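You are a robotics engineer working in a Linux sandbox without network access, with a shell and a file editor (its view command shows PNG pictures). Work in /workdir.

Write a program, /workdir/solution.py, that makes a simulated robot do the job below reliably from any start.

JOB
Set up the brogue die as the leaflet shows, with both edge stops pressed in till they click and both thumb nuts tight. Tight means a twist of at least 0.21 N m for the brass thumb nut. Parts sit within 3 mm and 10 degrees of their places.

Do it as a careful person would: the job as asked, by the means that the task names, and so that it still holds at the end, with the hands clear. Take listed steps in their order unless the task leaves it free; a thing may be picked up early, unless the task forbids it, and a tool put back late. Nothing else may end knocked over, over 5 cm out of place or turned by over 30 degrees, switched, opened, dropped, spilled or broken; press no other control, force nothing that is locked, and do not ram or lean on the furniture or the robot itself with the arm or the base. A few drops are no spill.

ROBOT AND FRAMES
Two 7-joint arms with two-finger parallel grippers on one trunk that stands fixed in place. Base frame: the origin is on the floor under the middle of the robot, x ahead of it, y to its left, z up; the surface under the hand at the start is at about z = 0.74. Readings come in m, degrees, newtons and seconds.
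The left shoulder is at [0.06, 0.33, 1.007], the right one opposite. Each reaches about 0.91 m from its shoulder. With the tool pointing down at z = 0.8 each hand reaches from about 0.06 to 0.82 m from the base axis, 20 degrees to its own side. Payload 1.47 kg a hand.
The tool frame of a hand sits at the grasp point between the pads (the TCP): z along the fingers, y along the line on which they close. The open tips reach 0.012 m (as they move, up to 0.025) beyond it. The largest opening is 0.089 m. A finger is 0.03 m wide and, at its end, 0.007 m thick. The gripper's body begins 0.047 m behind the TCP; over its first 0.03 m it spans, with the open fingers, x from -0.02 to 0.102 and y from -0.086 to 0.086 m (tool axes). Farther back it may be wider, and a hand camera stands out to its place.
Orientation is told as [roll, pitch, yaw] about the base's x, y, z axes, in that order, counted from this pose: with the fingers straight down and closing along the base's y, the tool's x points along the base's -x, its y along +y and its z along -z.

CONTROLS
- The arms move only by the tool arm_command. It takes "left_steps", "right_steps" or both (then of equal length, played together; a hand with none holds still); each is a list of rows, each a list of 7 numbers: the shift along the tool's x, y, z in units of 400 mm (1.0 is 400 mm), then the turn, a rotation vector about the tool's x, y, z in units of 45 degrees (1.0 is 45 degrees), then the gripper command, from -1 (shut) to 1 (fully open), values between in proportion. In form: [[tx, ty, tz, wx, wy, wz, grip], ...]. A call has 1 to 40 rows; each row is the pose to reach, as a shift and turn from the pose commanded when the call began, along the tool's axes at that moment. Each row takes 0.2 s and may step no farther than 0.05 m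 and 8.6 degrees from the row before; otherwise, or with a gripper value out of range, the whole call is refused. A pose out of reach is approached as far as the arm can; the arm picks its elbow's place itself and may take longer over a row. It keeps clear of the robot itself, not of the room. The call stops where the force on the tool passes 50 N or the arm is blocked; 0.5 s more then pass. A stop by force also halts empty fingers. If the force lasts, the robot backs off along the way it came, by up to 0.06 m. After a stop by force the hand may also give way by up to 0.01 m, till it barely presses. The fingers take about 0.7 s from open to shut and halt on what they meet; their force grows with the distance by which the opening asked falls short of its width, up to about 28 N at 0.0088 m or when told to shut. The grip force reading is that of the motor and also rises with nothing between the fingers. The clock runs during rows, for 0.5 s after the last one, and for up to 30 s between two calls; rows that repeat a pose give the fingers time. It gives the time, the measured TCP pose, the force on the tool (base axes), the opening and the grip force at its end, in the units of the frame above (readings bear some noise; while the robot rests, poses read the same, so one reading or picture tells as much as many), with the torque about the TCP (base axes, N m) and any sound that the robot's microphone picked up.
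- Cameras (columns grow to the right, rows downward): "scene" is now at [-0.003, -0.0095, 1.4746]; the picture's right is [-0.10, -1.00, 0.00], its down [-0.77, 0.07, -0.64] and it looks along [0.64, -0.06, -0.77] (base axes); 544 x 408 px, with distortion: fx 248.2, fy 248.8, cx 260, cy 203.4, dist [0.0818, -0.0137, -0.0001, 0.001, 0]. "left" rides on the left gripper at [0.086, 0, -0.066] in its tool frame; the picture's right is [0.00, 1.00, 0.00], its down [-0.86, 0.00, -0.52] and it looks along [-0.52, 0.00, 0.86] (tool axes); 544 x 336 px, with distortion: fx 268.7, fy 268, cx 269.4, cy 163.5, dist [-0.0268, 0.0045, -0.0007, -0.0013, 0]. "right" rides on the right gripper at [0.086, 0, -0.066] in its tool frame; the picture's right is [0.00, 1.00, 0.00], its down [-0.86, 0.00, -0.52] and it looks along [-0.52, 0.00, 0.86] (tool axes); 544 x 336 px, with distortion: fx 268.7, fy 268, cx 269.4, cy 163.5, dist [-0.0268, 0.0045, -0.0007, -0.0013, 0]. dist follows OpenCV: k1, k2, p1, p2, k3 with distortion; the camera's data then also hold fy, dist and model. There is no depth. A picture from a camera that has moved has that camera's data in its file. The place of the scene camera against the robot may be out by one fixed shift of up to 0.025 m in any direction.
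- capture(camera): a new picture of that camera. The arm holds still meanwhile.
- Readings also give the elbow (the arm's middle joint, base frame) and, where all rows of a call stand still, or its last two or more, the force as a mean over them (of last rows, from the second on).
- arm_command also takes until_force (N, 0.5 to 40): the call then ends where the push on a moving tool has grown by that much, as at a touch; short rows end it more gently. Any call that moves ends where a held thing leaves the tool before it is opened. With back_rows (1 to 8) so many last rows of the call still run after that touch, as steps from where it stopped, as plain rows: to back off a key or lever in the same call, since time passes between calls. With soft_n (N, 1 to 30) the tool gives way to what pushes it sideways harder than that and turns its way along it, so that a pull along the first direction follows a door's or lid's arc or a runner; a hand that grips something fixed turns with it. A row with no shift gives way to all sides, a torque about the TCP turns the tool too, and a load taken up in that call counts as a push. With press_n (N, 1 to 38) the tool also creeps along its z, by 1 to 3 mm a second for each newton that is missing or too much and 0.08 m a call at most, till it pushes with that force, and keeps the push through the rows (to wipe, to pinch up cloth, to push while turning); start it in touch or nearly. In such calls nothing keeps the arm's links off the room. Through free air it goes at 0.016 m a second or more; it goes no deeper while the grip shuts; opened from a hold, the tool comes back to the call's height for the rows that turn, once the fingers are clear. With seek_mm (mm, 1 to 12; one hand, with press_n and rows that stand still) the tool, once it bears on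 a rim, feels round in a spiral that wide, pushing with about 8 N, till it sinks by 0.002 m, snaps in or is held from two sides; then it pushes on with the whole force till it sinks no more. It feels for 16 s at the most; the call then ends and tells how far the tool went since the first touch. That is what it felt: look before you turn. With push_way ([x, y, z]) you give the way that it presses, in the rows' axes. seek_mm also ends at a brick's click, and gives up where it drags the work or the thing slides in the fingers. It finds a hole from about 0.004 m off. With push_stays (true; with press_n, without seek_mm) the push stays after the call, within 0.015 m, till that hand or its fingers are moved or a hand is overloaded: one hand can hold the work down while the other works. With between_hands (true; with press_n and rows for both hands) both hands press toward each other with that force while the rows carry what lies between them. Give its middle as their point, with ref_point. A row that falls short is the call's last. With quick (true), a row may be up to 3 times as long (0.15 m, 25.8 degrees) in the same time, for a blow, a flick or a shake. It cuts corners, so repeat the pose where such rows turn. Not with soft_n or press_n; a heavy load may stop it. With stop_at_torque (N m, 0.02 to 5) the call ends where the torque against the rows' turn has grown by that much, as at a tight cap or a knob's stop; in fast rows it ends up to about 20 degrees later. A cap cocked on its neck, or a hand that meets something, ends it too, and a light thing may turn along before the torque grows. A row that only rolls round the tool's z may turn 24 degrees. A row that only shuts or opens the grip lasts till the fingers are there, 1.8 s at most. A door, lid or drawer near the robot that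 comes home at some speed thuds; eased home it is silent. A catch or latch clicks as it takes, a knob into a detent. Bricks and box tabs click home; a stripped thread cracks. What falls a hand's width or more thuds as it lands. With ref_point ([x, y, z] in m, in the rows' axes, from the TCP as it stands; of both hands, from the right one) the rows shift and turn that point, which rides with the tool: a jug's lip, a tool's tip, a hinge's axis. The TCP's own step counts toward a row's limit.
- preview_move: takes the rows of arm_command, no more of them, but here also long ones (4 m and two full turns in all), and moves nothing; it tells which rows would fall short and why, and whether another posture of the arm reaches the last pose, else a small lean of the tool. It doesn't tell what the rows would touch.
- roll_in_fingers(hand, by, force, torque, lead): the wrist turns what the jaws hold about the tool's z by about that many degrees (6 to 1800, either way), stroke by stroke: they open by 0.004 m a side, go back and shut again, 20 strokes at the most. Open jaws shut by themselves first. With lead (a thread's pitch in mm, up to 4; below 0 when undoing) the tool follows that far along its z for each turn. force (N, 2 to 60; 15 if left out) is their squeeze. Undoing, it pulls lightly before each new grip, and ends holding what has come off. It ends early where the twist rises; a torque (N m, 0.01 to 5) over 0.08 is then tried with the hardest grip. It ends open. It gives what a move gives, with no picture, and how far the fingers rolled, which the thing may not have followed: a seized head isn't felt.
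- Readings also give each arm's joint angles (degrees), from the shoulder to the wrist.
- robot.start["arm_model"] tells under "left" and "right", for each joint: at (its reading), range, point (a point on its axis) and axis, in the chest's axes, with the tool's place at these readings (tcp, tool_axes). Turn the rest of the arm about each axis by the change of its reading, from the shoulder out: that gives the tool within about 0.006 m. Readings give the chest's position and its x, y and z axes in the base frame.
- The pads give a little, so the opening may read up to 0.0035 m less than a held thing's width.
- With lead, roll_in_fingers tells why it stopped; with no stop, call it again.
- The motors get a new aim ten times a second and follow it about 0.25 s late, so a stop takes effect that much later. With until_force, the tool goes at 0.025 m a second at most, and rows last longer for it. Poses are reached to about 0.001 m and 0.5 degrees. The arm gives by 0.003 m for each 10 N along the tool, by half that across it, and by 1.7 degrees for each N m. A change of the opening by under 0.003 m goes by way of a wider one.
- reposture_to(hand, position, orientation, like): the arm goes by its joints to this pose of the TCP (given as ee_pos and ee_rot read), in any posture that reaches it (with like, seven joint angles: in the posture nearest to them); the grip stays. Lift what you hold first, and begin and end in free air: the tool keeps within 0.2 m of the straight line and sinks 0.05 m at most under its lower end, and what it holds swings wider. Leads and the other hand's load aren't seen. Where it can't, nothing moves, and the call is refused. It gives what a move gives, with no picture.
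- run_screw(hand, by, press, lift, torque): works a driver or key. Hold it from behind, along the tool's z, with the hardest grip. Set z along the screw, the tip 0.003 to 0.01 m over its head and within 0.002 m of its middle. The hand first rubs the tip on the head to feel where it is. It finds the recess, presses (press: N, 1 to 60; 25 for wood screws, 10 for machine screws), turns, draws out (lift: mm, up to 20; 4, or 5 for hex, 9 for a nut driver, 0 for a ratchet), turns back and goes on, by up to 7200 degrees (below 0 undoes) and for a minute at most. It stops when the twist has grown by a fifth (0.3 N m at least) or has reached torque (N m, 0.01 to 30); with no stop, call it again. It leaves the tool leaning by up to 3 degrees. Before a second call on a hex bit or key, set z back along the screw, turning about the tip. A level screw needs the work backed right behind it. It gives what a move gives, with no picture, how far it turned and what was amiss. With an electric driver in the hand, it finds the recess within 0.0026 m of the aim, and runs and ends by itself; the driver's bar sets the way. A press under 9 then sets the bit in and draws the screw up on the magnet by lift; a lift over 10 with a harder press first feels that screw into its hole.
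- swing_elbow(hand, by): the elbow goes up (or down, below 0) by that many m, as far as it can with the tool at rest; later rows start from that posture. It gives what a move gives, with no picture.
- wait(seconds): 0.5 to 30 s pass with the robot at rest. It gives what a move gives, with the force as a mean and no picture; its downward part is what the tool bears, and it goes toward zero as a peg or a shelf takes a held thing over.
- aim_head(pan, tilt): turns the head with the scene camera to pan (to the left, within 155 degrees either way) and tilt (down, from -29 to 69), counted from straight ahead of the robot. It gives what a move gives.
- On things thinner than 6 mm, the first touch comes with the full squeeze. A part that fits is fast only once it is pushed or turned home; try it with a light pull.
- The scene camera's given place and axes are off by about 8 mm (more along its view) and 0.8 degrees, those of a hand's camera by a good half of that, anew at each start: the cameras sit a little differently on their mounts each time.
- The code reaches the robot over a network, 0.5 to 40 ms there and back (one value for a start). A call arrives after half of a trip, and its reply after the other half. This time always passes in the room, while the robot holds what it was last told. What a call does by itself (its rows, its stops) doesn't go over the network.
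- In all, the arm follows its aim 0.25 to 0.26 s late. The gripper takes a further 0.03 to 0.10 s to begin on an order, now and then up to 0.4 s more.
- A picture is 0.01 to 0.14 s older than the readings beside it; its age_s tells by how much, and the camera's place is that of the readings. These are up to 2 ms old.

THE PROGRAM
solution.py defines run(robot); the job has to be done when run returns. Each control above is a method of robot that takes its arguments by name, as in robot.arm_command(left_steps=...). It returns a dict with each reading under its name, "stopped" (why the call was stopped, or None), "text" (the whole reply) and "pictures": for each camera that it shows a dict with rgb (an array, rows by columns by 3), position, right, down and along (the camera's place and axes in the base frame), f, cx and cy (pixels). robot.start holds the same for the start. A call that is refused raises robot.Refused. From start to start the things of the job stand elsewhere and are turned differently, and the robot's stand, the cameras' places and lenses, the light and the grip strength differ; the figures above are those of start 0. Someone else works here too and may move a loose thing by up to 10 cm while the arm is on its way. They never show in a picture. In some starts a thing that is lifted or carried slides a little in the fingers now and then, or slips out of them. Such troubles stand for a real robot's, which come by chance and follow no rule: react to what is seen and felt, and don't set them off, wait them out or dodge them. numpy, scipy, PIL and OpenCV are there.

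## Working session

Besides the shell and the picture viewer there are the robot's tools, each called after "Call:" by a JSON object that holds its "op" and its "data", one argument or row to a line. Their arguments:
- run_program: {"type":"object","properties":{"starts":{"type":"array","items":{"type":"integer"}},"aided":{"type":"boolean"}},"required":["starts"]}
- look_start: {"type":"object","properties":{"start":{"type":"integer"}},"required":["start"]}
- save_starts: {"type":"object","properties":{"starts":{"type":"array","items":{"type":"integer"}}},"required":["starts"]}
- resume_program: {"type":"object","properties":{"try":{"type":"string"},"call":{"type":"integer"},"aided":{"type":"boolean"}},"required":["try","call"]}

Start 0 reads:
time_s: 0.0
left_ee_pos: [0.5599, 0.3509, 1.034]
left_ee_rot: [0.0, -0.1, 0.1]
left_wrist_force: [-0.6, -0.3, -0.4]
left_ft_torque: [0.0, 0.02, 0.01]
left_grip_width: 0.089
left_grip_force: 0.1
left_joint angles: [107.1, -44.9, -80.8, 97.9, -44.2, 90.8, -150.8]
left_elbow: [0.1689, 0.5081, 1.2183]
right_ee_pos: [0.3771, -0.1058, 1.0626]
right_ee_rot: [0.0, 0.0, 0.0]
right_wrist_force: [0.7, 0.2, -0.5]
right_ft_torque: [0.0, 0.01, 0.01]
right_grip_width: 0.089
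right_grip_force: 0.0
right_joint angles: [48.4, -18.0, -11.1, 119.2, -3.5, 78.5, -141.5]
right_elbow: [0.0389, -0.3679, 1.3005]
chest position: [0.0001, -0.0001, 1.0071]
chest axes: [[1.0, 0.0, 0.0], [0.0, 1.0, 0.0], [0.0, 0.0, 1.0]]
head pan, tilt: [-5.5, 50.2]
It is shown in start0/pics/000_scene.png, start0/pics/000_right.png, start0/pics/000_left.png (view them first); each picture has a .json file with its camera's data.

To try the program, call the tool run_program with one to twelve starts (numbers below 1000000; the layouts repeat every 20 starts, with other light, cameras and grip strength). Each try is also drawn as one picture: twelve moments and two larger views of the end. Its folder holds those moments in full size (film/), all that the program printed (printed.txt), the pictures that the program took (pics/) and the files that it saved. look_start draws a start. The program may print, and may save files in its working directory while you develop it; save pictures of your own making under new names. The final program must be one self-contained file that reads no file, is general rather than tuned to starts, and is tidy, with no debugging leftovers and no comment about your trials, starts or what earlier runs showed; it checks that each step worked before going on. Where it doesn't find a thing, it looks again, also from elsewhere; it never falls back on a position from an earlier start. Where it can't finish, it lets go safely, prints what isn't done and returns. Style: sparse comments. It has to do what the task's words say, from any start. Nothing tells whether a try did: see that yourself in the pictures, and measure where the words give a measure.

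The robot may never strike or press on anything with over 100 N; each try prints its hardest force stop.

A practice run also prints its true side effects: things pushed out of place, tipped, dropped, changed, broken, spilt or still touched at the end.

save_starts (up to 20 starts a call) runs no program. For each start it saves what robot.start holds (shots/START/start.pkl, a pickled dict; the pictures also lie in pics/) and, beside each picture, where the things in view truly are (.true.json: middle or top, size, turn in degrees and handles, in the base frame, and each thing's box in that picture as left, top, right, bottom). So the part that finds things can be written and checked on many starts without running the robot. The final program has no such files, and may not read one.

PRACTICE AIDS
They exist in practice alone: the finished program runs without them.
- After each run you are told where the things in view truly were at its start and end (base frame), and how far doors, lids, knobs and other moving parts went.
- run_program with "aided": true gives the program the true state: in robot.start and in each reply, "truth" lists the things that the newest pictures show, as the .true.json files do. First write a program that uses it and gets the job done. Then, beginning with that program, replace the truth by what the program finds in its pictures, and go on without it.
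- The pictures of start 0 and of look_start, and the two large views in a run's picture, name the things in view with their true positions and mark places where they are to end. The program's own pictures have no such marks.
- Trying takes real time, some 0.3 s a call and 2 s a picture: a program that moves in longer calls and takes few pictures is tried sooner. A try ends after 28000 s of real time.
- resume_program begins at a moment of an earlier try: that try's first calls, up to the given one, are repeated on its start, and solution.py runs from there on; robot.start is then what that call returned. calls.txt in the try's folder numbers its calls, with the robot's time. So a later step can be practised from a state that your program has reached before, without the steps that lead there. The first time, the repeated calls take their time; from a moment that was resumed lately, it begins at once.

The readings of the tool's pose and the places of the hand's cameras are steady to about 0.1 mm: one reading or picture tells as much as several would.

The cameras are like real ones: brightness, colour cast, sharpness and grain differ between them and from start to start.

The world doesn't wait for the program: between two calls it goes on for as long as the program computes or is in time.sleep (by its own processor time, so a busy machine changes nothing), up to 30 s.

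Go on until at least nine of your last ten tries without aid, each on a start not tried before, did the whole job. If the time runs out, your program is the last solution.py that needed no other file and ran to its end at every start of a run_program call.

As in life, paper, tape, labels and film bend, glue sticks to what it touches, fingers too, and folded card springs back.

```bash
cd /workdir; ls -laR . | head -50; cat start0/pics/*.json; nproc; free -g; python3 -V; pip list 2>/dev/null
```

```text
.:
total 16
drwxr-xr-x  4 agent agent 4096 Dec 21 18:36 .
drwxr-xr-x 22 root  root  4096 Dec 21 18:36 ..
drwxr-xr-x  2 agent agent 4096 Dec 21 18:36 pics
drwxr-xr-x  3 agent agent 4096 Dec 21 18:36 start0

./pics:
total 8
drwxr-xr-x 2 agent agent 4096 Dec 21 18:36 .
drwxr-xr-x 4 agent agent 4096 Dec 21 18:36 ..

./start0:
total 12
drwxr-xr-x 3 agent agent 4096 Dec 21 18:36 .
drwxr-xr-x 4 agent agent 4096 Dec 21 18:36 ..
drwxr-xr-x 2 agent agent 4096 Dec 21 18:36 pics

./start0/pics:
total 764
drwxr-xr-x 2 agent agent   4096 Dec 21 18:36 .
drwxr-xr-x 3 agent agent   4096 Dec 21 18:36 ..
-rw-r--r-- 1 agent agent    276 Jan  1  1970 000_left.json
-rw-r--r-- 1 agent agent 226708 Jan  1  1970 000_left.png
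-rw-r--r-- 1 agent agent    277 Jan  1  1970 000_right.json
-rw-r--r-- 1 agent agent 245127 Jan  1  1970 000_right.png
-rw-r--r-- 1 agent agent    275 Jan  1  1970 000_scene.json
-rw-r--r-- 1 agent agent 286109 Jan  1  1970 000_scene.png
{"position": [0.4746, 0.3501, 1.1009], "right": [-0.0018, 1.0, -0.0004], "down": [0.8559, 0.0017, 0.5171], "along": [0.5171, 0.0007, -0.8559], "f": 268.7, "cx": 269.4, "cy": 163.5, "fy": 268.0, "dist": [-0.0268, 0.0045, -0.0007, -0.0013, 0], "model": "radial", "age_s": 0.043}{"position": [0.2897, -0.1052, 1.1295], "right": [-0.0008, 1.0, -0.0003], "down": [0.8565, 0.0008, 0.5162], "along": [0.5162, 0.0001, -0.8565], "f": 268.7, "cx": 269.4, "cy": 163.5, "fy": 268.0, "dist": [-0.0268, 0.0045, -0.0007, -0.0013, 0], "model": "radial", "age_s": 0.017}{"position": [-0.003, -0.0095, 1.4746], "right": [-0.095, -0.9955, 0.0], "down": [-0.765, 0.073, -0.6398], "along": [0.6369, -0.0608, -0.7685], "f": 248.2, "cx": 260.0, "cy": 203.4, "fy": 248.8, "dist": [0.0818, -0.0137, -0.0001, 0.001, 0], "model": "radial", "age_s": 0.024}2
               total        used        free      shared  buff/cache   available
Mem:               3           0           3           0           0           3
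Swap:              0           0           0
Python 3.13.15
```

View /workdir/start0/pics/000_scene.png

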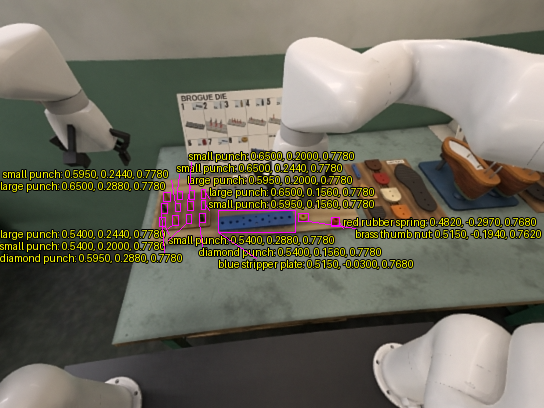

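View /workdir/start0/pics/000_right.png

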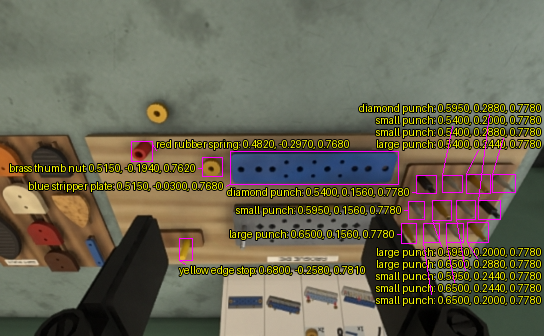

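View /workdir/start0/pics/000_left.png

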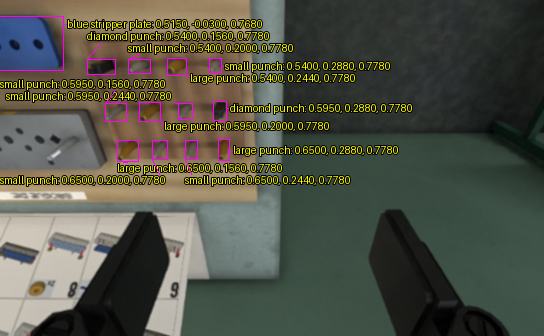

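Call:
{"op": "save_starts", "data": {
  "starts": [0,1,2,3,4,5,6,7,8,9,10,11,12,13,14,15,16,17,18,19]
}}

```text
shots/0: start.pkl, pics/000_scene.true.json, pics/000_right.true.json, pics/000_left.true.json
shots/1: start.pkl, pics/000_scene.true.json, pics/000_right.true.json, pics/000_left.true.json
shots/2: start.pkl, pics/000_scene.true.json, pics/000_right.true.json, pics/000_left.true.json
shots/3: start.pkl, pics/000_scene.true.json, pics/000_right.true.json, pics/000_left.true.json
shots/4: start.pkl, pics/000_scene.true.json, pics/000_right.true.json, pics/000_left.true.json
shots/5: start.pkl, pics/000_scene.true.json, pics/000_right.true.json, pics/000_left.true.json
shots/6: start.pkl, pics/000_scene.true.json, pics/000_right.true.json, pics/000_left.true.json
shots/7: start.pkl, pics/000_scene.true.json, pics/000_right.true.json, pics/000_left.true.json
shots/8: start.pkl, pics/000_scene.true.json, pics/000_right.true.json, pics/000_left.true.json
shots/9: start.pkl, pics/000_scene.true.json, pics/000_right.true.json, pics/000_left.true.json
shots/10: start.pkl, pics/000_scene.true.json, pics/000_right.true.json, pics/000_left.true.json
shots/11: start.pkl, pics/000_scene.true.json, pics/000_right.true.json, pics/000_left.true.json
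shots/12: start.pkl, pics/000_scene.true.json, pics/000_right.true.json, pics/000_left.true.json
shots/13: start.pkl, pics/000_scene.true.json, pics/000_right.true.json, pics/000_left.true.json
shots/14: start.pkl, pics/000_scene.true.json, pics/000_right.true.json, pics/000_left.true.json
shots/15: start.pkl, pics/000_scene.true.json, pics/000_right.true.json, pics/000_left.true.json
shots/16: start.pkl, pics/000_scene.true.json, pics/000_right.true.json, pics/000_left.true.json
shots/17: start.pkl, pics/000_scene.true.json, pics/000_right.true.json, pics/000_left.true.json
shots/18: start.pkl, pics/000_scene.true.json, pics/000_right.true.json, pics/000_left.true.json
shots/19: start.pkl, pics/000_scene.true.json, pics/000_right.true.json, pics/000_left.true.json
```

Call:
{"op": "look_start", "data": {
  "start": 1
}}

```text
time_s: 0.0
left_ee_pos: [0.4386, 0.2706, 1.0905]
left_ee_rot: [0.0, 0.0, 0.0]
left_wrist_force: [0.7, 0.1, 0.1]
left_ft_torque: [0.01, 0.0, 0.0]
left_grip_width: 0.0888
left_grip_force: 0.0
left_joint angles: [62.9, -26.6, -41.7, 114.5, -17.4, 86.1, -154.4]
left_elbow: [0.0463, 0.4305, 1.2867]
right_ee_pos: [0.4358, -0.1555, 1.026]
right_ee_rot: [0.0, 0.0, 0.1]
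right_wrist_force: [-0.4, 0.9, -0.5]
right_ft_torque: [-0.01, 0.01, -0.03]
right_grip_width: 0.089
right_grip_force: 0.0
right_joint angles: [83.1, -20.8, -50.5, 119.7, -16.5, 74.5, -140.9]
right_elbow: [0.0928, -0.407, 1.2944]
chest position: [-0.0, -0.0, 1.0071]
chest axes: [[1.0, 0.0004, 0.0], [-0.0004, 1.0, 0.0], [0.0, 0.0, 1.0]]
head pan, tilt: [-3.6, 51.3]
pictures: runs/002_start1/pics/000_scene.png, runs/002_start1/pics/000_right.png, runs/002_start1/pics/000_left.png
```

```bash
cd /workdir; cat shots/0/pics/000_right.true.json; echo; cat shots/0/pics/000_scene.true.json; python3 -c "
import pickle
d=pickle.load(open('shots/0/start.pkl','rb'))
for k,v in d.items():
    if k!='pictures': print(k, v)
for k,v in d['pictures'].items(): print(k,{a:(b if a!='rgb' else b.shape) for a,b in v.items()})
"; python3 -c "import numpy,scipy,cv2,PIL; print(numpy.__version__,scipy.__version__,cv2.__version__,PIL.__version__)"; which gcc g++ cc
```

```text
{"time_s": 0.0, "things": [{"name": "large punch", "centre": [0.54, 0.244, 0.778], "size": [0.012, 0.012, 0.049], "yaw": -90.0, "tilt": 0, "foot_top_z": [0.754, 0.803], "box": [466, 174, 490, 193]}, {"name": "large punch", "centre": [0.595, 0.2, 0.778], "size": [0.012, 0.012, 0.049], "yaw": -90.0, "tilt": 0, "foot_top_z": [0.754, 0.803], "box": [432, 200, 451, 220]}, {"name": "large punch", "centre": [0.65, 0.288, 0.778], "size": [0.012, 0.012, 0.049], "yaw": -90.0, "tilt": 0, "foot_top_z": [0.754, 0.803], "box": [467, 222, 488, 242]}, {"name": "large punch", "centre": [0.65, 0.156, 0.778], "size": [0.012, 0.012, 0.049], "yaw": -90.0, "tilt": 0, "foot_top_z": [0.754, 0.803], "box": [401, 223, 416, 243]}, {"name": "small punch", "centre": [0.54, 0.288, 0.778], "size": [0.009, 0.009, 0.049], "yaw": -90.0, "tilt": 0, "foot_top_z":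 [0.754, 0.803], "box": [492, 174, 515, 192]}, {"name": "small punch", "centre": [0.54, 0.2, 0.778], "size": [0.009, 0.009, 0.049], "yaw": -90.0, "tilt": 0, "foot_top_z": [0.754, 0.803], "box": [442, 175, 462, 192]}, {"name": "small punch", "centre": [0.595, 0.244, 0.778], "size": [0.009, 0.009, 0.049], "yaw": -90.0, "tilt": 0, "foot_top_z": [0.754, 0.803], "box": [456, 200, 475, 219]}, {"name": "small punch", "centre": [0.595, 0.156, 0.778], "size": [0.009, 0.009, 0.049], "yaw": -90.0, "tilt": 0, "foot_top_z": [0.754, 0.803], "box": [408, 201, 424, 219]}, {"name": "small punch", "centre": [0.65, 0.244, 0.778], "size": [0.009, 0.009, 0.049], "yaw": -90.0, "tilt": 0, "foot_top_z": [0.754, 0.803], "box": [446, 223, 463, 242]}, {"name": "small punch", "centre": [0.65, 0.2, 0.778], "size": [0.009, 0.009, 0.049], "yaw": -90.0, "tilt": 0, "foot_top_z": [0.754, 0.803], "box": [423, 223, 439, 242]}, {"name": "diamond punch", "centre": [0.54, 0.156, 0.778], "size": [0.011, 0.011, 0.049], "yaw": -90.0, "tilt": 0, "foot_top_z": [0.754, 0.803], "box": [416, 175, 436, 193]}, {"name": "diamond punch", "centre": [0.595, 0.288, 0.778], "size": [0.011, 0.011, 0.049], "yaw": -90.0, "tilt": 0, "foot_top_z": [0.754, 0.803], "box": [478, 200, 500, 219]}, {"name": "blue stripper plate", "centre": [0.515, -0.03, 0.768], "size": [0.262, 0.056, 0.008], "yaw": -90.0, "tilt": 0, "foot_top_z": [0.764, 0.772], "box": [230, 151, 398, 184]}, {"name": "red rubber spring", "centre": [0.482, -0.297, 0.768], "size": [0.021, 0.021, 0.028], "yaw": 78.0, "tilt": 0, "foot_top_z": [0.754, 0.782], "box": [131, 141, 152, 161]}, {"name": "brass thumb nut", "centre": [0.515, -0.194, 0.762], "size": [0.03, 0.03, 0.016], "yaw": 61.0, "tilt": 0, "foot_top_z": [0.754, 0.77], "box": [202, 157, 222, 176]}, {"name": "yellow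 edge stop", "centre": [0.68, -0.258, 0.781], "size": [0.013, 0.013, 0.054], "yaw": -90.0, "tilt": 0, "foot_top_z": [0.754, 0.808], "box": [179, 238, 192, 260]}]}
{"time_s": 0.0, "things": [{"name": "large punch", "centre": [0.54, 0.244, 0.778], "size": [0.012, 0.012, 0.049], "yaw": -90.0, "tilt": 0, "foot_top_z": [0.754, 0.803], "box": [172, 215, 178, 225]}, {"name": "large punch", "centre": [0.595, 0.2, 0.778], "size": [0.012, 0.012, 0.049], "yaw": -90.0, "tilt": 0, "foot_top_z": [0.754, 0.803], "box": [187, 201, 193, 210]}, {"name": "large punch", "centre": [0.65, 0.288, 0.778], "size": [0.012, 0.012, 0.049], "yaw": -90.0, "tilt": 0, "foot_top_z": [0.754, 0.803], "box": [163, 192, 170, 201]}, {"name": "large punch", "centre": [0.65, 0.156, 0.778], "size": [0.012, 0.012, 0.049], "yaw": -90.0, "tilt": 0, "foot_top_z": [0.754, 0.803], "box": [201, 189, 205, 198]}, {"name": "small punch", "centre": [0.54, 0.288, 0.778], "size": [0.009, 0.009, 0.049], "yaw": -90.0, "tilt": 0, "foot_top_z": [0.754, 0.803], "box": [159, 217, 165, 226]}, {"name": "small punch", "centre": [0.54, 0.2, 0.778], "size": [0.009, 0.009, 0.049], "yaw": -90.0, "tilt": 0, "foot_top_z": [0.754, 0.803], "box": [186, 214, 191, 223]}, {"name": "small punch", "centre": [0.595, 0.244, 0.778], "size": [0.009, 0.009, 0.049], "yaw": -90.0, "tilt": 0, "foot_top_z": [0.754, 0.803], "box": [175, 203, 180, 211]}, {"name": "small punch", "centre": [0.595, 0.156, 0.778], "size": [0.009, 0.009, 0.049], "yaw": -90.0, "tilt": 0, "foot_top_z": [0.754, 0.803], "box": [201, 200, 205, 209]}, {"name": "small punch", "centre": [0.65, 0.244, 0.778], "size": [0.009, 0.009, 0.049], "yaw": -90.0, "tilt": 0, "foot_top_z": [0.754, 0.803], "box": [177, 191, 182, 199]}, {"name": "small punch", "centre": [0.65, 0.2, 0.778], "size": [0.009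, 0.009, 0.049], "yaw": -90.0, "tilt": 0, "foot_top_z": [0.754, 0.803], "box": [189, 190, 194, 199]}, {"name": "diamond punch", "centre": [0.54, 0.156, 0.778], "size": [0.011, 0.011, 0.049], "yaw": -90.0, "tilt": 0, "foot_top_z": [0.754, 0.803], "box": [199, 213, 205, 222]}, {"name": "diamond punch", "centre": [0.595, 0.288, 0.778], "size": [0.011, 0.011, 0.049], "yaw": -90.0, "tilt": 0, "foot_top_z": [0.754, 0.803], "box": [161, 203, 167, 213]}, {"name": "blue stripper plate", "centre": [0.515, -0.03, 0.768], "size": [0.262, 0.056, 0.008], "yaw": -90.0, "tilt": 0, "foot_top_z": [0.764, 0.772], "box": [218, 210, 295, 232]}, {"name": "red rubber spring", "centre": [0.482, -0.297, 0.768], "size": [0.021, 0.021, 0.028], "yaw": 78.0, "tilt": 0, "foot_top_z": [0.754, 0.782], "box": [331, 217, 339, 226]}, {"name": "brass thumb nut", "centre": [0.515, -0.194, 0.762], "size": [0.03, 0.03, 0.016], "yaw": 61.0, "tilt": 0, "foot_top_z": [0.754, 0.77], "box": [298, 213, 308, 221]}, {"name": "yellow edge stop", "centre": [0.68, -0.258, 0.781], "size": [0.013, 0.013, 0.054], "yaw": -90.0, "tilt": 0, "foot_top_z": [0.754, 0.808]}]}stopped None
text time_s: 0.0
left_ee_pos: [0.5599, 0.3509, 1.034]
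left_ee_rot: [0.0, -0.1, 0.1]
left_wrist_force: [-0.6, -0.3, -0.4]
left_ft_torque: [0.0, 0.02, 0.01]
left_grip_width: 0.089
left_grip_force: 0.1
left_joint angles: [107.1, -44.9, -80.8, 97.9, -44.2, 90.8, -150.8]
left_elbow: [0.1689, 0.5081, 1.2183]
right_ee_pos: [0.3771, -0.1058, 1.0626]
right_ee_rot: [0.0, 0.0, 0.0]
right_wrist_force: [0.7, 0.2, -0.5]
right_ft_torque: [0.0, 0.01, 0.01]
right_grip_width: 0.089
right_grip_force: 0.0
right_joint angles: [48.4, -18.0, -11.1, 119.2, -3.5, 78.5, -141.5]
right_elbow: [0.0389, -0.3679, 1.3005]
chest position: [0.0001, -0.0001, 1.0071]
chest axes: [[1.0, 0.0, 0.0], [0.0, 1.0, 0.0], [0.0, 0.0, 1.0]]
head pan, tilt: [-5.5, 50.2]
time_s 0.0
left_ee_pos [0.5599, 0.3509, 1.034]
left_ee_rot [0.0, -0.1, 0.1]
left_wrist_force [-0.6, -0.3, -0.4]
left_ft_torque [0.0, 0.02, 0.01]
left_grip_width 0.089
left_grip_force 0.1
left_joint angles [107.1, -44.9, -80.8, 97.9, -44.2, 90.8, -150.8]
left_elbow [0.1689, 0.5081, 1.2183]
right_ee_pos [0.3771, -0.1058, 1.0626]
right_ee_rot [0.0, 0.0, 0.0]
right_wrist_force [0.7, 0.2, -0.5]
right_ft_torque [0.0, 0.01, 0.01]
right_grip_width 0.089
right_grip_force 0.0
right_joint angles [48.4, -18.0, -11.1, 119.2, -3.5, 78.5, -141.5]
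right_elbow [0.0389, -0.3679, 1.3005]
chest position [0.0001, -0.0001, 1.0071]
chest axes [[1.0, 0.0, 0.0], [0.0, 1.0, 0.0], [0.0, 0.0, 1.0]]
head pan, tilt [-5.5, 50.2]
arm_model {'left': {'at': [107.05, -44.92, -80.81, 97.9, -44.22, 90.78, -150.8], 'range': [[-175.0, 175.0], [-116.0, 118.0], [-175.0, 175.0], [-3.0, 181.0], [-175.0, 175.0], [-95.0, 178.0], [-175.0, 175.0]], 'point': [[0.06, 0.33, 0.0], [0.06, 0.33, 0.0], [0.1207, 0.5278, 0.2075], [0.1685, 0.5069, 0.2134], [0.4933, 0.3879, 0.2739], [0.4933, 0.3879, 0.2739], [0.5597, 0.3509, 0.1769]], 'axis': [[0.0, 0.0, -1.0], [0.956, -0.2933, 0.0], [-0.2071, -0.6751, -0.7081], [0.3576, 0.6214, -0.6971], [-0.8735, 0.4866, -0.0144], [0.4867, 0.8736, 0.0004], [-0.0009, 0.0001, 1.0]], 'slides': [False, False, False, False, False, False, False], 'tcp': [0.5599, 0.3509, 0.0271], 'tool_axes': [[-1.0, -0.0014, -0.0009], [-0.0014, 1.0, -0.0001], [0.0009, -0.0001, -1.0]]}, 'right': {'at': [48.38, -18.04, -11.11, 119.19, -3.5, 78.55, -141.51], 'range': [[-175.0, 175.0], [-116.0, 118.0], [-175.0, 175.0], [-3.0, 181.0], [-175.0, 175.0], [-95.0, 178.0], [-175.0, 175.0]], 'point': [[0.06, -0.33, 0.0], [0.06, -0.33, 0.0], [-0.0003, -0.3978, 0.2786], [0.0398, -0.3679, 0.2946], [0.3175, -0.1531, 0.3024], [0.3175, -0.1531, 0.3024], [0.377, -0.1058, 0.2054]], 'axis': [[0.0, 0.0, 1.0], [-0.7475, 0.6642, 0.0], [-0.2057, -0.2315, 0.9508], [-0.6118, 0.7888, 0.0597], [0.7671, 0.61, -0.1985], [-0.6224, 0.7827, -0.0001], [0.0001, -0.0001, -1.0]], 'slides': [False, False, False, False, False, False, False], 'tcp': [0.377, -0.1058, 0.0556], 'tool_axes': [[-1.0, -0.0001, -0.0001], [-0.0001, 1.0, -0.0001], [0.0001, -0.0001, -1.0]]}}
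scene {'position': array([-0.003 , -0.0095,  1.4746]), 'right': array([-0.095 , -0.9955,  0.    ]), 'down': array([-0.765 ,  0.073 , -0.6398]), 'along': array([ 0.6369, -0.0608, -0.7685]), 'f': 248.2, 'cx': 260.0, 'cy': 203.4, 'fy': 248.8, 'dist': array([ 0.0818, -0.0137, -0.0001,  0.001 ,  0.    ]), 'model': 'radial', 'age_s': 0.024, 'rgb': (408, 544, 3)}
right {'position': array([ 0.2897, -0.1052,  1.1295]), 'right': array([-8.e-04,  1.e+00, -3.e-04]), 'down': array([8.565e-01, 8.000e-04, 5.162e-01]), 'along': array([ 5.162e-01,  1.000e-04, -8.565e-01]), 'f': 268.7, 'cx': 269.4, 'cy': 163.5, 'fy': 268.0, 'dist': array([-0.0268,  0.0045, -0.0007, -0.0013,  0.    ]), 'model': 'radial', 'age_s': 0.017, 'rgb': (336, 544, 3)}
left {'position': array([0.4746, 0.3501, 1.1009]), 'right': array([-1.8e-03,  1.0e+00, -4.0e-04]), 'down': array([0.8559, 0.0017, 0.5171]), 'along': array([ 5.171e-01,  7.000e-04, -8.559e-01]), 'f': 268.7, 'cx': 269.4, 'cy': 163.5, 'fy': 268.0, 'dist': array([-0.0268,  0.0045, -0.0007, -0.0013,  0.    ]), 'model': 'radial', 'age_s': 0.043, 'rgb': (336, 544, 3)}
2.3.5 1.16.1 4.12.0 12.3.0which: no gcc in (/usr/local/sbin:/usr/local/bin:/usr/sbin:/usr/bin:/sbin:/bin)
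which: no g++ in (/usr/local/sbin:/usr/local/bin:/usr/sbin:/usr/bin:/sbin:/bin)
which: no cc in (/usr/local/sbin:/usr/local/bin:/usr/sbin:/usr/bin:/sbin:/bin)
```

View /workdir/runs/002_start1/pics/000_scene.png

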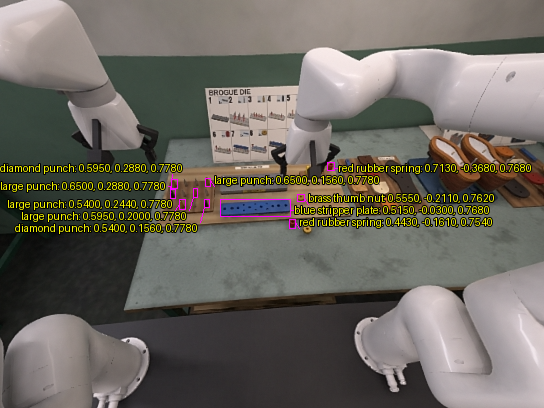

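View /workdir/runs/002_start1/pics/000_right.png

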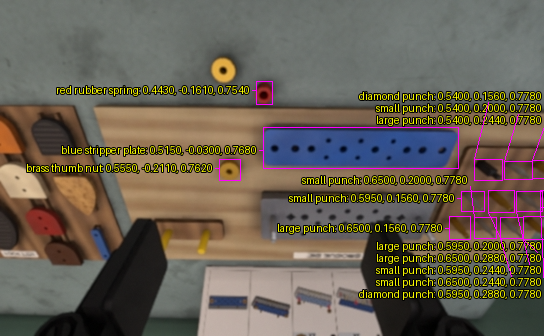

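```bash
cd /workdir; mkdir -p dev; cat > dev/lay.py <<'E'
import json,pickle,cv2,numpy as np
ims=[];sc=[]
for s in range(20):
    T={}
    for c in ('scene','right','left'):
        for t in json.load(open(f'shots/{s}/pics/000_{c}.true.json'))['things']:
            T[(t['name'],tuple(t['centre']))]=t
    print('START',s)
    print('   punches',sorted([(k[1][0],k[1][1],k[0][0]) for k in T if 'punch' in k[0]]))
    for k,t in sorted(T.items()):
        if 'punch' not in k[0]: print('   ',k,t['size'],t['yaw'],t['tilt'],t['foot_top_z'], {a:b for a,b in t.items() if a not in('name','centre','size','yaw','tilt','foot_top_z','box')})
    d=pickle.load(open(f'shots/{s}/start.pkl','rb'))
    print('   ',d['left_ee_pos'],d['right_ee_pos'],d['chest position'],d['head pan, tilt'],d['pictures']['right']['f'],d['pictures']['left']['f'],d['pictures']['scene']['f'],d['pictures']['scene']['position'])
    ims.append(d['pictures']['right']['rgb']); sc.append(d['pictures']['scene']['rgb'])
def grid(l,n): return np.vstack([np.hstack(l[i:i+n]) for i in range(0,len(l),n)])
cv2.imwrite('dev/r_a.png',grid(ims[:12],3)[...,::-1]);cv2.imwrite('dev/r_b.png',grid(ims[11:20],3)[...,::-1])
cv2.imwrite('dev/s_a.png',grid(sc[:9],3)[...,::-1])
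E
python3 dev/lay.py
```

```text
START 0
   punches [(0.54, 0.156, 'd'), (0.54, 0.2, 's'), (0.54, 0.244, 'l'), (0.54, 0.288, 's'), (0.595, 0.156, 's'), (0.595, 0.2, 'l'), (0.595, 0.244, 's'), (0.595, 0.288, 'd'), (0.65, 0.156, 'l'), (0.65, 0.2, 's'), (0.65, 0.244, 's'), (0.65, 0.288, 'l')]
    ('blue stripper plate', (0.515, -0.03, 0.768)) [0.262, 0.056, 0.008] -90.0 0 [0.764, 0.772] {}
    ('brass thumb nut', (0.515, -0.194, 0.762)) [0.03, 0.03, 0.016] 61.0 0 [0.754, 0.77] {}
    ('red rubber spring', (0.482, -0.297, 0.768)) [0.021, 0.021, 0.028] 78.0 0 [0.754, 0.782] {}
    ('yellow edge stop', (0.68, -0.258, 0.781)) [0.013, 0.013, 0.054] -90.0 0 [0.754, 0.808] {}
    [0.5599, 0.3509, 1.034] [0.3771, -0.1058, 1.0626] [0.0001, -0.0001, 1.0071] [-5.5, 50.2] 268.7 268.7 248.2 [-0.003  -0.0095  1.4746]
START 1
   punches [(0.54, 0.156, 'd'), (0.54, 0.2, 's'), (0.54, 0.244, 'l'), (0.54, 0.288, 's'), (0.595, 0.156, 's'), (0.595, 0.2, 'l'), (0.595, 0.244, 's'), (0.595, 0.288, 'd'), (0.65, 0.156, 'l'), (0.65, 0.2, 's'), (0.65, 0.244, 's'), (0.65, 0.288, 'l')]
    ('blue stripper plate', (0.515, -0.03, 0.768)) [0.262, 0.056, 0.008] -90.0 0 [0.764, 0.772] {}
    ('brass thumb nut', (0.555, -0.211, 0.762)) [0.03, 0.03, 0.016] 135.0 0 [0.754, 0.77] {}
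    ('red rubber spring', (0.443, -0.161, 0.754)) [0.021, 0.021, 0.028] -163.0 0 [0.74, 0.768] {}
    ('red rubber spring', (0.713, -0.368, 0.768)) [0.021, 0.021, 0.028] 124.0 0 [0.754, 0.782] {}
    [0.4386, 0.2706, 1.0905] [0.4358, -0.1555, 1.026] [-0.0, -0.0, 1.0071] [-3.6, 51.3] 268.7 268.7 235.1 [-0.0042 -0.0061  1.4727]
START 2
   punches [(0.54, 0.156, 'd'), (0.54, 0.2, 's'), (0.54, 0.244, 'l'), (0.54, 0.288, 's'), (0.595, 0.156, 's'), (0.595, 0.2, 'l'), (0.595, 0.244, 's'), (0.595, 0.288, 'd'), (0.65, 0.156, 'l'), (0.65, 0.2, 's'), (0.65, 0.244, 's'), (0.65, 0.288, 'l')]
    ('blue stripper plate', (0.515, -0.03, 0.768)) [0.262, 0.056, 0.008] -90.0 0 [0.764, 0.772] {}
    ('brass thumb nut', (0.559, -0.375, 0.762)) [0.03, 0.03, 0.016] -126.0 0 [0.754, 0.77] {}
    ('red rubber spring', (0.473, -0.308, 0.768)) [0.021, 0.021, 0.028] 30.0 0 [0.754, 0.782] {}
    ('red rubber spring', (0.722, 0.003, 0.768)) [0.021, 0.021, 0.028] -29.0 0 [0.754, 0.782] {}
    [0.4181, 0.1985, 1.0211] [0.4551, -0.0841, 1.0168] [0.0, 0.0001, 1.007] [-5.7, 49.9] 268.7 268.7 257.9 [-0.0026 -0.0099  1.4751]
START 3
   punches [(0.59, 0.106, 'd'), (0.59, 0.15, 's'), (0.59, 0.194, 'l'), (0.59, 0.238, 's'), (0.645, 0.106, 's'), (0.645, 0.15, 'l'), (0.645, 0.194, 's'), (0.645, 0.238, 'd'), (0.7, 0.106, 'l'), (0.7, 0.15, 's'), (0.7, 0.194, 's'), (0.7, 0.238, 'l')]
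    ('blue stripper plate', (0.565, -0.08, 0.768)) [0.262, 0.056, 0.008] -90.0 0 [0.764, 0.772] {}
    ('brass thumb nut', (0.489, -0.225, 0.748)) [0.03, 0.03, 0.016] -103.0 0 [0.74, 0.756] {}
    ('red rubber spring', (0.527, -0.429, 0.768)) [0.021, 0.021, 0.028] 66.0 0 [0.754, 0.782] {}
    ('red rubber spring', (0.813, -0.248, 0.768)) [0.021, 0.021, 0.028] 92.0 0 [0.754, 0.782] {}
    [0.3414, 0.6147, 1.008] [0.4289, -0.1742, 1.0607] [-0.0, -0.0001, 1.0068] [-4.0, 50.1] 268.7 268.7 229.0 [-0.0026 -0.0071  1.4747]
START 4
   punches [(0.59, 0.106, 'd'), (0.59, 0.15, 's'), (0.59, 0.194, 'l'), (0.59, 0.238, 's'), (0.645, 0.106, 's'), (0.645, 0.15, 'l'), (0.645, 0.194, 's'), (0.645, 0.238, 'd'), (0.7, 0.106, 'l'), (0.7, 0.15, 's'), (0.7, 0.194, 's'), (0.7, 0.238, 'l')]
    ('blue stripper plate', (0.565, -0.08, 0.768)) [0.262, 0.056, 0.008] -90.0 0 [0.764, 0.772] {}
    ('brass thumb nut', (0.702, -0.464, 0.748)) [0.03, 0.03, 0.016] 51.0 3 [0.739, 0.758] {}
    ('red rubber spring', (0.576, -0.436, 0.768)) [0.021, 0.021, 0.028] 18.0 0 [0.754, 0.782] {}
    ('red rubber spring', (0.788, -0.347, 0.768)) [0.021, 0.021, 0.028] 161.0 0 [0.754, 0.782] {}
    [0.4016, 0.2302, 1.0863] [0.447, -0.1195, 0.9982] [0.0, 0.0001, 1.007] [-9.6, 47.6] 268.7 268.7 275.9 [-3.0000e-04 -1.7200e-02  1.4793e+00]
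START 5
   punches [(0.54, 0.156, 'd'), (0.54, 0.2, 's'), (0.54, 0.244, 'l'), (0.54, 0.288, 's'), (0.595, 0.156, 's'), (0.595, 0.2, 'l'), (0.595, 0.244, 's'), (0.595, 0.288, 'd'), (0.65, 0.156, 'l'), (0.65, 0.2, 's'), (0.65, 0.244, 's'), (0.65, 0.288, 'l')]
    ('blue stripper plate', (0.515, -0.03, 0.768)) [0.262, 0.056, 0.008] -90.0 0 [0.764, 0.772] {}
    ('brass thumb nut', (0.757, -0.151, 0.762)) [0.03, 0.03, 0.016] 91.0 0 [0.754, 0.77] {}
    ('red rubber spring', (0.496, -0.189, 0.768)) [0.021, 0.021, 0.028] -78.0 0 [0.754, 0.782] {}
    ('red rubber spring', (0.713, -0.274, 0.768)) [0.021, 0.021, 0.028] 153.0 0 [0.754, 0.782] {}
    [0.3932, 0.244, 1.0672] [0.4522, -0.0983, 1.044] [-0.0002, -0.0002, 1.0068] [1.0, 52.0] 268.7 268.7 200.2 [-0.005   0.0017  1.4716]
START 6
   punches [(0.59, 0.156, 'd'), (0.59, 0.2, 's'), (0.59, 0.244, 'l'), (0.59, 0.288, 's'), (0.645, 0.156, 's'), (0.645, 0.2, 'l'), (0.645, 0.244, 's'), (0.645, 0.288, 'd'), (0.7, 0.156, 'l'), (0.7, 0.2, 's'), (0.7, 0.244, 's'), (0.7, 0.288, 'l')]
    ('blue stripper plate', (0.565, -0.03, 0.768)) [0.262, 0.056, 0.008] -90.0 0 [0.764, 0.772] {}
    ('brass thumb nut', (0.771, -0.237, 0.762)) [0.03, 0.03, 0.016] -2.0 0 [0.754, 0.77] {}
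    ('red rubber spring', (0.491, -0.116, 0.754)) [0.021, 0.021, 0.028] 43.0 0 [0.74, 0.768] {}
    ('red rubber spring', (0.494, -0.363, 0.754)) [0.021, 0.021, 0.028] 140.0 0 [0.74, 0.768] {}
    [0.3955, 0.2403, 1.0505] [0.4346, -0.1589, 1.0197] [0.0, 0.0001, 1.007] [0.7, 43.6] 268.7 268.7 235.6 [6.1000e-03 1.4000e-03 1.4865e+00]
START 7
   punches [(0.54, 0.156, 'd'), (0.54, 0.2, 's'), (0.54, 0.244, 'l'), (0.54, 0.288, 's'), (0.595, 0.156, 's'), (0.595, 0.2, 'l'), (0.595, 0.244, 's'), (0.595, 0.288, 'd'), (0.65, 0.156, 'l'), (0.65, 0.2, 's'), (0.65, 0.244, 's'), (0.65, 0.288, 'l')]
    ('blue stripper plate', (0.515, -0.03, 0.768)) [0.262, 0.056, 0.008] -90.0 0 [0.764, 0.772] {}
    ('brass thumb nut', (0.738, -0.008, 0.762)) [0.03, 0.03, 0.016] 130.0 0 [0.754, 0.77] {}
    ('red rubber spring', (0.735, -0.3, 0.768)) [0.021, 0.021, 0.028] 123.0 0 [0.754, 0.782] {}
    ('red rubber spring', (0.756, -0.168, 0.768)) [0.021, 0.021, 0.028] 64.0 0 [0.754, 0.782] {}
    [0.3818, 0.2615, 1.0599] [0.3754, -0.1117, 1.0984] [-0.0, 0.0001, 1.0069] [8.9, 42.6] 268.7 268.7 204.3 [0.006  0.0168 1.4884]
START 8
   punches [(0.59, 0.106, 'd'), (0.59, 0.15, 's'), (0.59, 0.194, 'l'), (0.59, 0.238, 's'), (0.645, 0.106, 's'), (0.645, 0.15, 'l'), (0.645, 0.194, 's'), (0.645, 0.238, 'd'), (0.7, 0.106, 'l'), (0.7, 0.15, 's'), (0.7, 0.194, 's'), (0.7, 0.238, 'l')]
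    ('blue stripper plate', (0.565, -0.08, 0.768)) [0.262, 0.056, 0.008] -90.0 0 [0.764, 0.772] {}
    ('brass thumb nut', (0.526, -0.311, 0.762)) [0.03, 0.03, 0.016] 41.0 0 [0.754, 0.77] {}
    ('red rubber spring', (0.608, -0.265, 0.768)) [0.021, 0.021, 0.028] 94.0 0 [0.754, 0.782] {}
    ('red rubber spring', (0.764, -0.079, 0.768)) [0.021, 0.021, 0.028] -113.0 0 [0.754, 0.782] {}
    [0.3972, 0.2374, 1.0758] [0.4233, -0.1875, 1.0839] [-0.0001, 0.0, 1.0071] [-7.1, 47.7] 268.7 268.7 206.6 [ 2.0000e-04 -1.2700e-02  1.4791e+00]
START 9
   punches [(0.54, 0.206, 'd'), (0.54, 0.25, 's'), (0.54, 0.294, 'l'), (0.54, 0.338, 's'), (0.595, 0.206, 's'), (0.595, 0.25, 'l'), (0.595, 0.294, 's'), (0.595, 0.338, 'd'), (0.65, 0.206, 'l'), (0.65, 0.25, 's'), (0.65, 0.294, 's'), (0.65, 0.338, 'l')]
    ('blue stripper plate', (0.515, 0.02, 0.768)) [0.262, 0.056, 0.008] -90.0 0 [0.764, 0.772] {}
    ('brass thumb nut', (0.448, 0.04, 0.748)) [0.03, 0.03, 0.016] 57.0 0 [0.74, 0.756] {}
    ('red rubber spring', (0.706, -0.335, 0.768)) [0.021, 0.021, 0.028] 68.0 0 [0.754, 0.782] {}
    ('red rubber spring', (0.786, -0.307, 0.751)) [0.021, 0.021, 0.028] 93.0 90 [0.737, 0.764] {}
    [0.3746, 0.2714, 1.1063] [0.3891, -0.0423, 1.0484] [0.0, -0.0002, 1.0069] [4.0, 51.8] 268.7 268.7 213.7 [-0.0049  0.0069  1.4719]
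START 10
   punches [(0.54, 0.156, 'd'), (0.54, 0.2, 's'), (0.54, 0.244, 'l'), (0.54, 0.288, 's'), (0.595, 0.156, 's'), (0.595, 0.2, 'l'), (0.595, 0.244, 's'), (0.595, 0.288, 'd'), (0.65, 0.156, 'l'), (0.65, 0.2, 's'), (0.65, 0.244, 's'), (0.65, 0.288, 'l')]
    ('blue stripper plate', (0.515, -0.03, 0.768)) [0.262, 0.056, 0.008] -90.0 0 [0.764, 0.772] {}
    ('brass thumb nut', (0.522, -0.205, 0.762)) [0.03, 0.03, 0.016] 69.0 0 [0.754, 0.77] {}
    ('red rubber spring', (0.439, -0.023, 0.75)) [0.021, 0.021, 0.028] -91.0 90 [0.737, 0.763] {}
    ('red rubber spring', (0.796, -0.267, 0.75)) [0.021, 0.021, 0.028] -85.0 90 [0.735, 0.765] {}
    [0.3909, 0.2474, 1.0587] [0.3826, -0.0829, 1.0759] [-0.0, 0.0, 1.0073] [1.2, 52.6] 268.7 268.7 215.0 [-0.0059  0.0021  1.4706]
START 11
   punches [(0.54, 0.156, 'd'), (0.54, 0.2, 's'), (0.54, 0.244, 'l'), (0.54, 0.288, 's'), (0.595, 0.156, 's'), (0.595, 0.2, 'l'), (0.595, 0.244, 's'), (0.595, 0.288, 'd'), (0.65, 0.156, 'l'), (0.65, 0.2, 's'), (0.65, 0.244, 's'), (0.65, 0.288, 'l')]
    ('blue stripper plate', (0.515, -0.03, 0.768)) [0.262, 0.056, 0.008] -90.0 0 [0.764, 0.772] {}
    ('brass thumb nut', (0.747, -0.272, 0.762)) [0.03, 0.03, 0.016] 4.0 0 [0.754, 0.77] {}
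    ('red rubber spring', (0.447, -0.285, 0.754)) [0.021, 0.021, 0.028] 101.0 0 [0.74, 0.768] {}
    ('red rubber spring', (0.745, -0.331, 0.768)) [0.021, 0.021, 0.028] -126.0 0 [0.754, 0.782] {}
    [0.3893, 0.2499, 1.0607] [0.4484, -0.1149, 1.0179] [0.0001, 0.0001, 1.0067] [-3.1, 51.3] 268.7 268.7 235.2 [-0.0042 -0.0053  1.4727]
START 12
   punches [(0.54, 0.156, 'd'), (0.54, 0.2, 's'), (0.54, 0.244, 'l'), (0.54, 0.288, 's'), (0.595, 0.156, 's'), (0.595, 0.2, 'l'), (0.595, 0.244, 's'), (0.595, 0.288, 'd'), (0.65, 0.156, 'l'), (0.65, 0.2, 's'), (0.65, 0.244, 's'), (0.65, 0.288, 'l')]
    ('blue stripper plate', (0.515, -0.03, 0.768)) [0.262, 0.056, 0.008] -90.0 0 [0.764, 0.772] {}
    ('brass thumb nut', (0.602, -0.229, 0.762)) [0.03, 0.03, 0.016] -134.0 0 [0.754, 0.77] {}
    ('red rubber spring', (0.434, -0.084, 0.754)) [0.021, 0.021, 0.028] 173.0 0 [0.74, 0.768] {}
    ('red rubber spring', (0.764, -0.348, 0.768)) [0.021, 0.021, 0.028] 47.0 0 [0.754, 0.782] {}
    [0.4252, 0.27, 1.0314] [0.5013, -0.0871, 1.0648] [-0.0001, -0.0002, 1.0071] [-1.9, 51.5] 268.7 268.7 276.6 [-0.0045 -0.0032  1.4723]
START 13
   punches [(0.54, 0.106, 'd'), (0.54, 0.15, 's'), (0.54, 0.194, 'l'), (0.54, 0.238, 's'), (0.595, 0.106, 's'), (0.595, 0.15, 'l'), (0.595, 0.194, 's'), (0.595, 0.238, 'd'), (0.65, 0.106, 'l'), (0.65, 0.15, 's'), (0.65, 0.194, 's'), (0.65, 0.238, 'l')]
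    ('blue stripper plate', (0.515, -0.08, 0.768)) [0.262, 0.056, 0.008] -90.0 0 [0.764, 0.772] {}
    ('brass thumb nut', (0.426, -0.013, 0.748)) [0.03, 0.03, 0.016] -104.0 0 [0.74, 0.756] {}
    ('red rubber spring', (0.442, -0.346, 0.754)) [0.021, 0.021, 0.028] -157.0 0 [0.74, 0.768] {}
    ('red rubber spring', (0.496, -0.305, 0.768)) [0.021, 0.021, 0.028] -41.0 0 [0.754, 0.782] {}
    [0.4065, 0.221, 1.0871] [0.4249, -0.1838, 1.0483] [0.0, -0.0, 1.0071] [-2.9, 52.2] 268.7 268.7 233.0 [-0.0054 -0.0049  1.4713]
START 14
   punches [(0.54, 0.156, 'd'), (0.54, 0.2, 's'), (0.54, 0.244, 'l'), (0.54, 0.288, 's'), (0.595, 0.156, 's'), (0.595, 0.2, 'l'), (0.595, 0.244, 's'), (0.595, 0.288, 'd'), (0.65, 0.156, 'l'), (0.65, 0.2, 's'), (0.65, 0.244, 's'), (0.65, 0.288, 'l')]
    ('blue stripper plate', (0.515, -0.03, 0.768)) [0.262, 0.056, 0.008] -90.0 0 [0.764, 0.772] {}
    ('brass thumb nut', (0.48, -0.342, 0.762)) [0.03, 0.03, 0.016] -76.0 0 [0.754, 0.77] {}
    ('red rubber spring', (0.452, -0.288, 0.754)) [0.021, 0.021, 0.028] -60.0 0 [0.74, 0.768] {}
    ('red rubber spring', (0.748, -0.132, 0.768)) [0.021, 0.021, 0.028] -162.0 0 [0.754, 0.782] {}
    [0.3922, 0.2456, 1.1006] [0.4517, -0.1007, 1.0051] [-0.0, 0.0001, 1.007] [1.3, 51.8] 268.7 268.7 223.2 [-0.0047  0.0021  1.4719]
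START 15
   punches [(0.59, 0.106, 'd'), (0.59, 0.15, 's'), (0.59, 0.194, 'l'), (0.59, 0.238, 's'), (0.645, 0.106, 's'), (0.645, 0.15, 'l'), (0.645, 0.194, 's'), (0.645, 0.238, 'd'), (0.7, 0.106, 'l'), (0.7, 0.15, 's'), (0.7, 0.194, 's'), (0.7, 0.238, 'l')]
    ('blue stripper plate', (0.565, -0.08, 0.768)) [0.262, 0.056, 0.008] -90.0 0 [0.764, 0.772] {}
    ('brass thumb nut', (0.796, -0.079, 0.762)) [0.03, 0.03, 0.016] -177.0 0 [0.754, 0.77] {}
    ('red rubber spring', (0.551, -0.385, 0.768)) [0.021, 0.021, 0.028] -54.0 0 [0.754, 0.782] {}
    ('red rubber spring', (0.696, -0.388, 0.768)) [0.021, 0.021, 0.028] -172.0 0 [0.754, 0.782] {}
    [0.3416, 0.6149, 1.0268] [0.445, -0.1269, 1.0626] [0.0002, 0.0002, 1.007] [-7.1, 47.8] 268.7 268.7 196.8 [ 1.0000e-04 -1.2800e-02  1.4789e+00]
START 16
   punches [(0.59, 0.206, 'd'), (0.59, 0.25, 's'), (0.59, 0.294, 'l'), (0.59, 0.338, 's'), (0.645, 0.206, 's'), (0.645, 0.25, 'l'), (0.645, 0.294, 's'), (0.645, 0.338, 'd'), (0.7, 0.206, 'l'), (0.7, 0.25, 's'), (0.7, 0.294, 's'), (0.7, 0.338, 'l')]
    ('blue stripper plate', (0.565, 0.02, 0.768)) [0.262, 0.056, 0.008] -90.0 0 [0.764, 0.772] {}
    ('brass thumb nut', (0.786, -0.245, 0.762)) [0.03, 0.03, 0.016] -51.0 0 [0.754, 0.77] {}
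    ('red rubber spring', (0.488, -0.246, 0.75)) [0.021, 0.021, 0.028] -91.0 90 [0.735, 0.765] {}
    ('red rubber spring', (0.775, -0.167, 0.768)) [0.021, 0.021, 0.028] 78.0 0 [0.754, 0.782] {}
    [0.4289, 0.2608, 1.0287] [0.4983, -0.6028, 1.0176] [-0.0, 0.0001, 1.007] [3.4, 50.3] 268.7 268.7 205.4 [-0.0028  0.0058  1.4745]
START 17
   punches [(0.59, 0.156, 'd'), (0.59, 0.2, 's'), (0.59, 0.244, 'l'), (0.59, 0.288, 's'), (0.645, 0.156, 's'), (0.645, 0.2, 'l'), (0.645, 0.244, 's'), (0.645, 0.288, 'd'), (0.7, 0.156, 'l'), (0.7, 0.2, 's'), (0.7, 0.244, 's'), (0.7, 0.288, 'l')]
    ('blue stripper plate', (0.565, -0.03, 0.768)) [0.262, 0.056, 0.008] -90.0 0 [0.764, 0.772] {}
    ('brass thumb nut', (0.79, -0.061, 0.762)) [0.03, 0.03, 0.016] -94.0 0 [0.754, 0.77] {}
    ('red rubber spring', (0.691, -0.37, 0.768)) [0.021, 0.021, 0.028] -125.0 0 [0.754, 0.782] {}
    ('red rubber spring', (0.802, -0.277, 0.768)) [0.021, 0.021, 0.028] -63.0 0 [0.754, 0.782] {}
    [0.3189, 0.6359, 1.0339] [0.3829, -0.082, 1.0855] [0.0001, 0.0001, 1.0069] [-0.5, 48.3] 268.7 268.7 275.2 [ 1.0000e-04 -8.0000e-04  1.4779e+00]
START 18
   punches [(0.59, 0.056, 'd'), (0.59, 0.1, 's'), (0.59, 0.144, 'l'), (0.59, 0.188, 's'), (0.645, 0.056, 's'), (0.645, 0.1, 'l'), (0.645, 0.144, 's'), (0.645, 0.188, 'd'), (0.7, 0.056, 'l'), (0.7, 0.1, 's'), (0.7, 0.144, 's'), (0.7, 0.188, 'l')]
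    ('blue stripper plate', (0.565, -0.13, 0.768)) [0.262, 0.056, 0.008] -90.0 0 [0.764, 0.772] {}
    ('brass thumb nut', (0.53, -0.356, 0.762)) [0.03, 0.03, 0.016] -107.0 0 [0.754, 0.77] {}
    ('red rubber spring', (0.764, -0.378, 0.768)) [0.021, 0.021, 0.028] 118.0 0 [0.754, 0.782] {}
    ('red rubber spring', (0.801, -0.182, 0.768)) [0.021, 0.021, 0.028] 105.0 0 [0.754, 0.782] {}
    [0.3707, 0.1263, 1.0961] [0.4272, -0.1776, 1.0423] [-0.0001, -0.0001, 1.007] [-12.3, 37.1] 268.7 268.7 253.1 [ 0.0106 -0.0246  1.4994]
START 19
   punches [(0.59, 0.156, 'd'), (0.59, 0.2, 's'), (0.59, 0.244, 'l'), (0.59, 0.288, 's'), (0.645, 0.156, 's'), (0.645, 0.2, 'l'), (0.645, 0.244, 's'), (0.645, 0.288, 'd'), (0.7, 0.156, 'l'), (0.7, 0.2, 's'), (0.7, 0.244, 's'), (0.7, 0.288, 'l')]
    ('blue stripper plate', (0.565, -0.03, 0.768)) [0.262, 0.056, 0.008] -90.0 0 [0.764, 0.772] {}
    ('brass thumb nut', (0.666, -0.379, 0.762)) [0.03, 0.03, 0.016] -129.0 0 [0.754, 0.77] {}
    ('red rubber spring', (0.484, -0.359, 0.75)) [0.021, 0.021, 0.028] 91.0 90 [0.737, 0.763] {}
    ('red rubber spring', (0.563, -0.213, 0.768)) [0.021, 0.021, 0.028] -160.0 0 [0.754, 0.782] {}
    [0.4081, 0.2184, 1.0806] [0.3832, -0.0799, 1.0817] [-0.0, -0.0, 1.0073] [-5.6, 48.3] 268.7 268.7 246.1 [-4.0000e-04 -9.9000e-03  1.4779e+00]
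```

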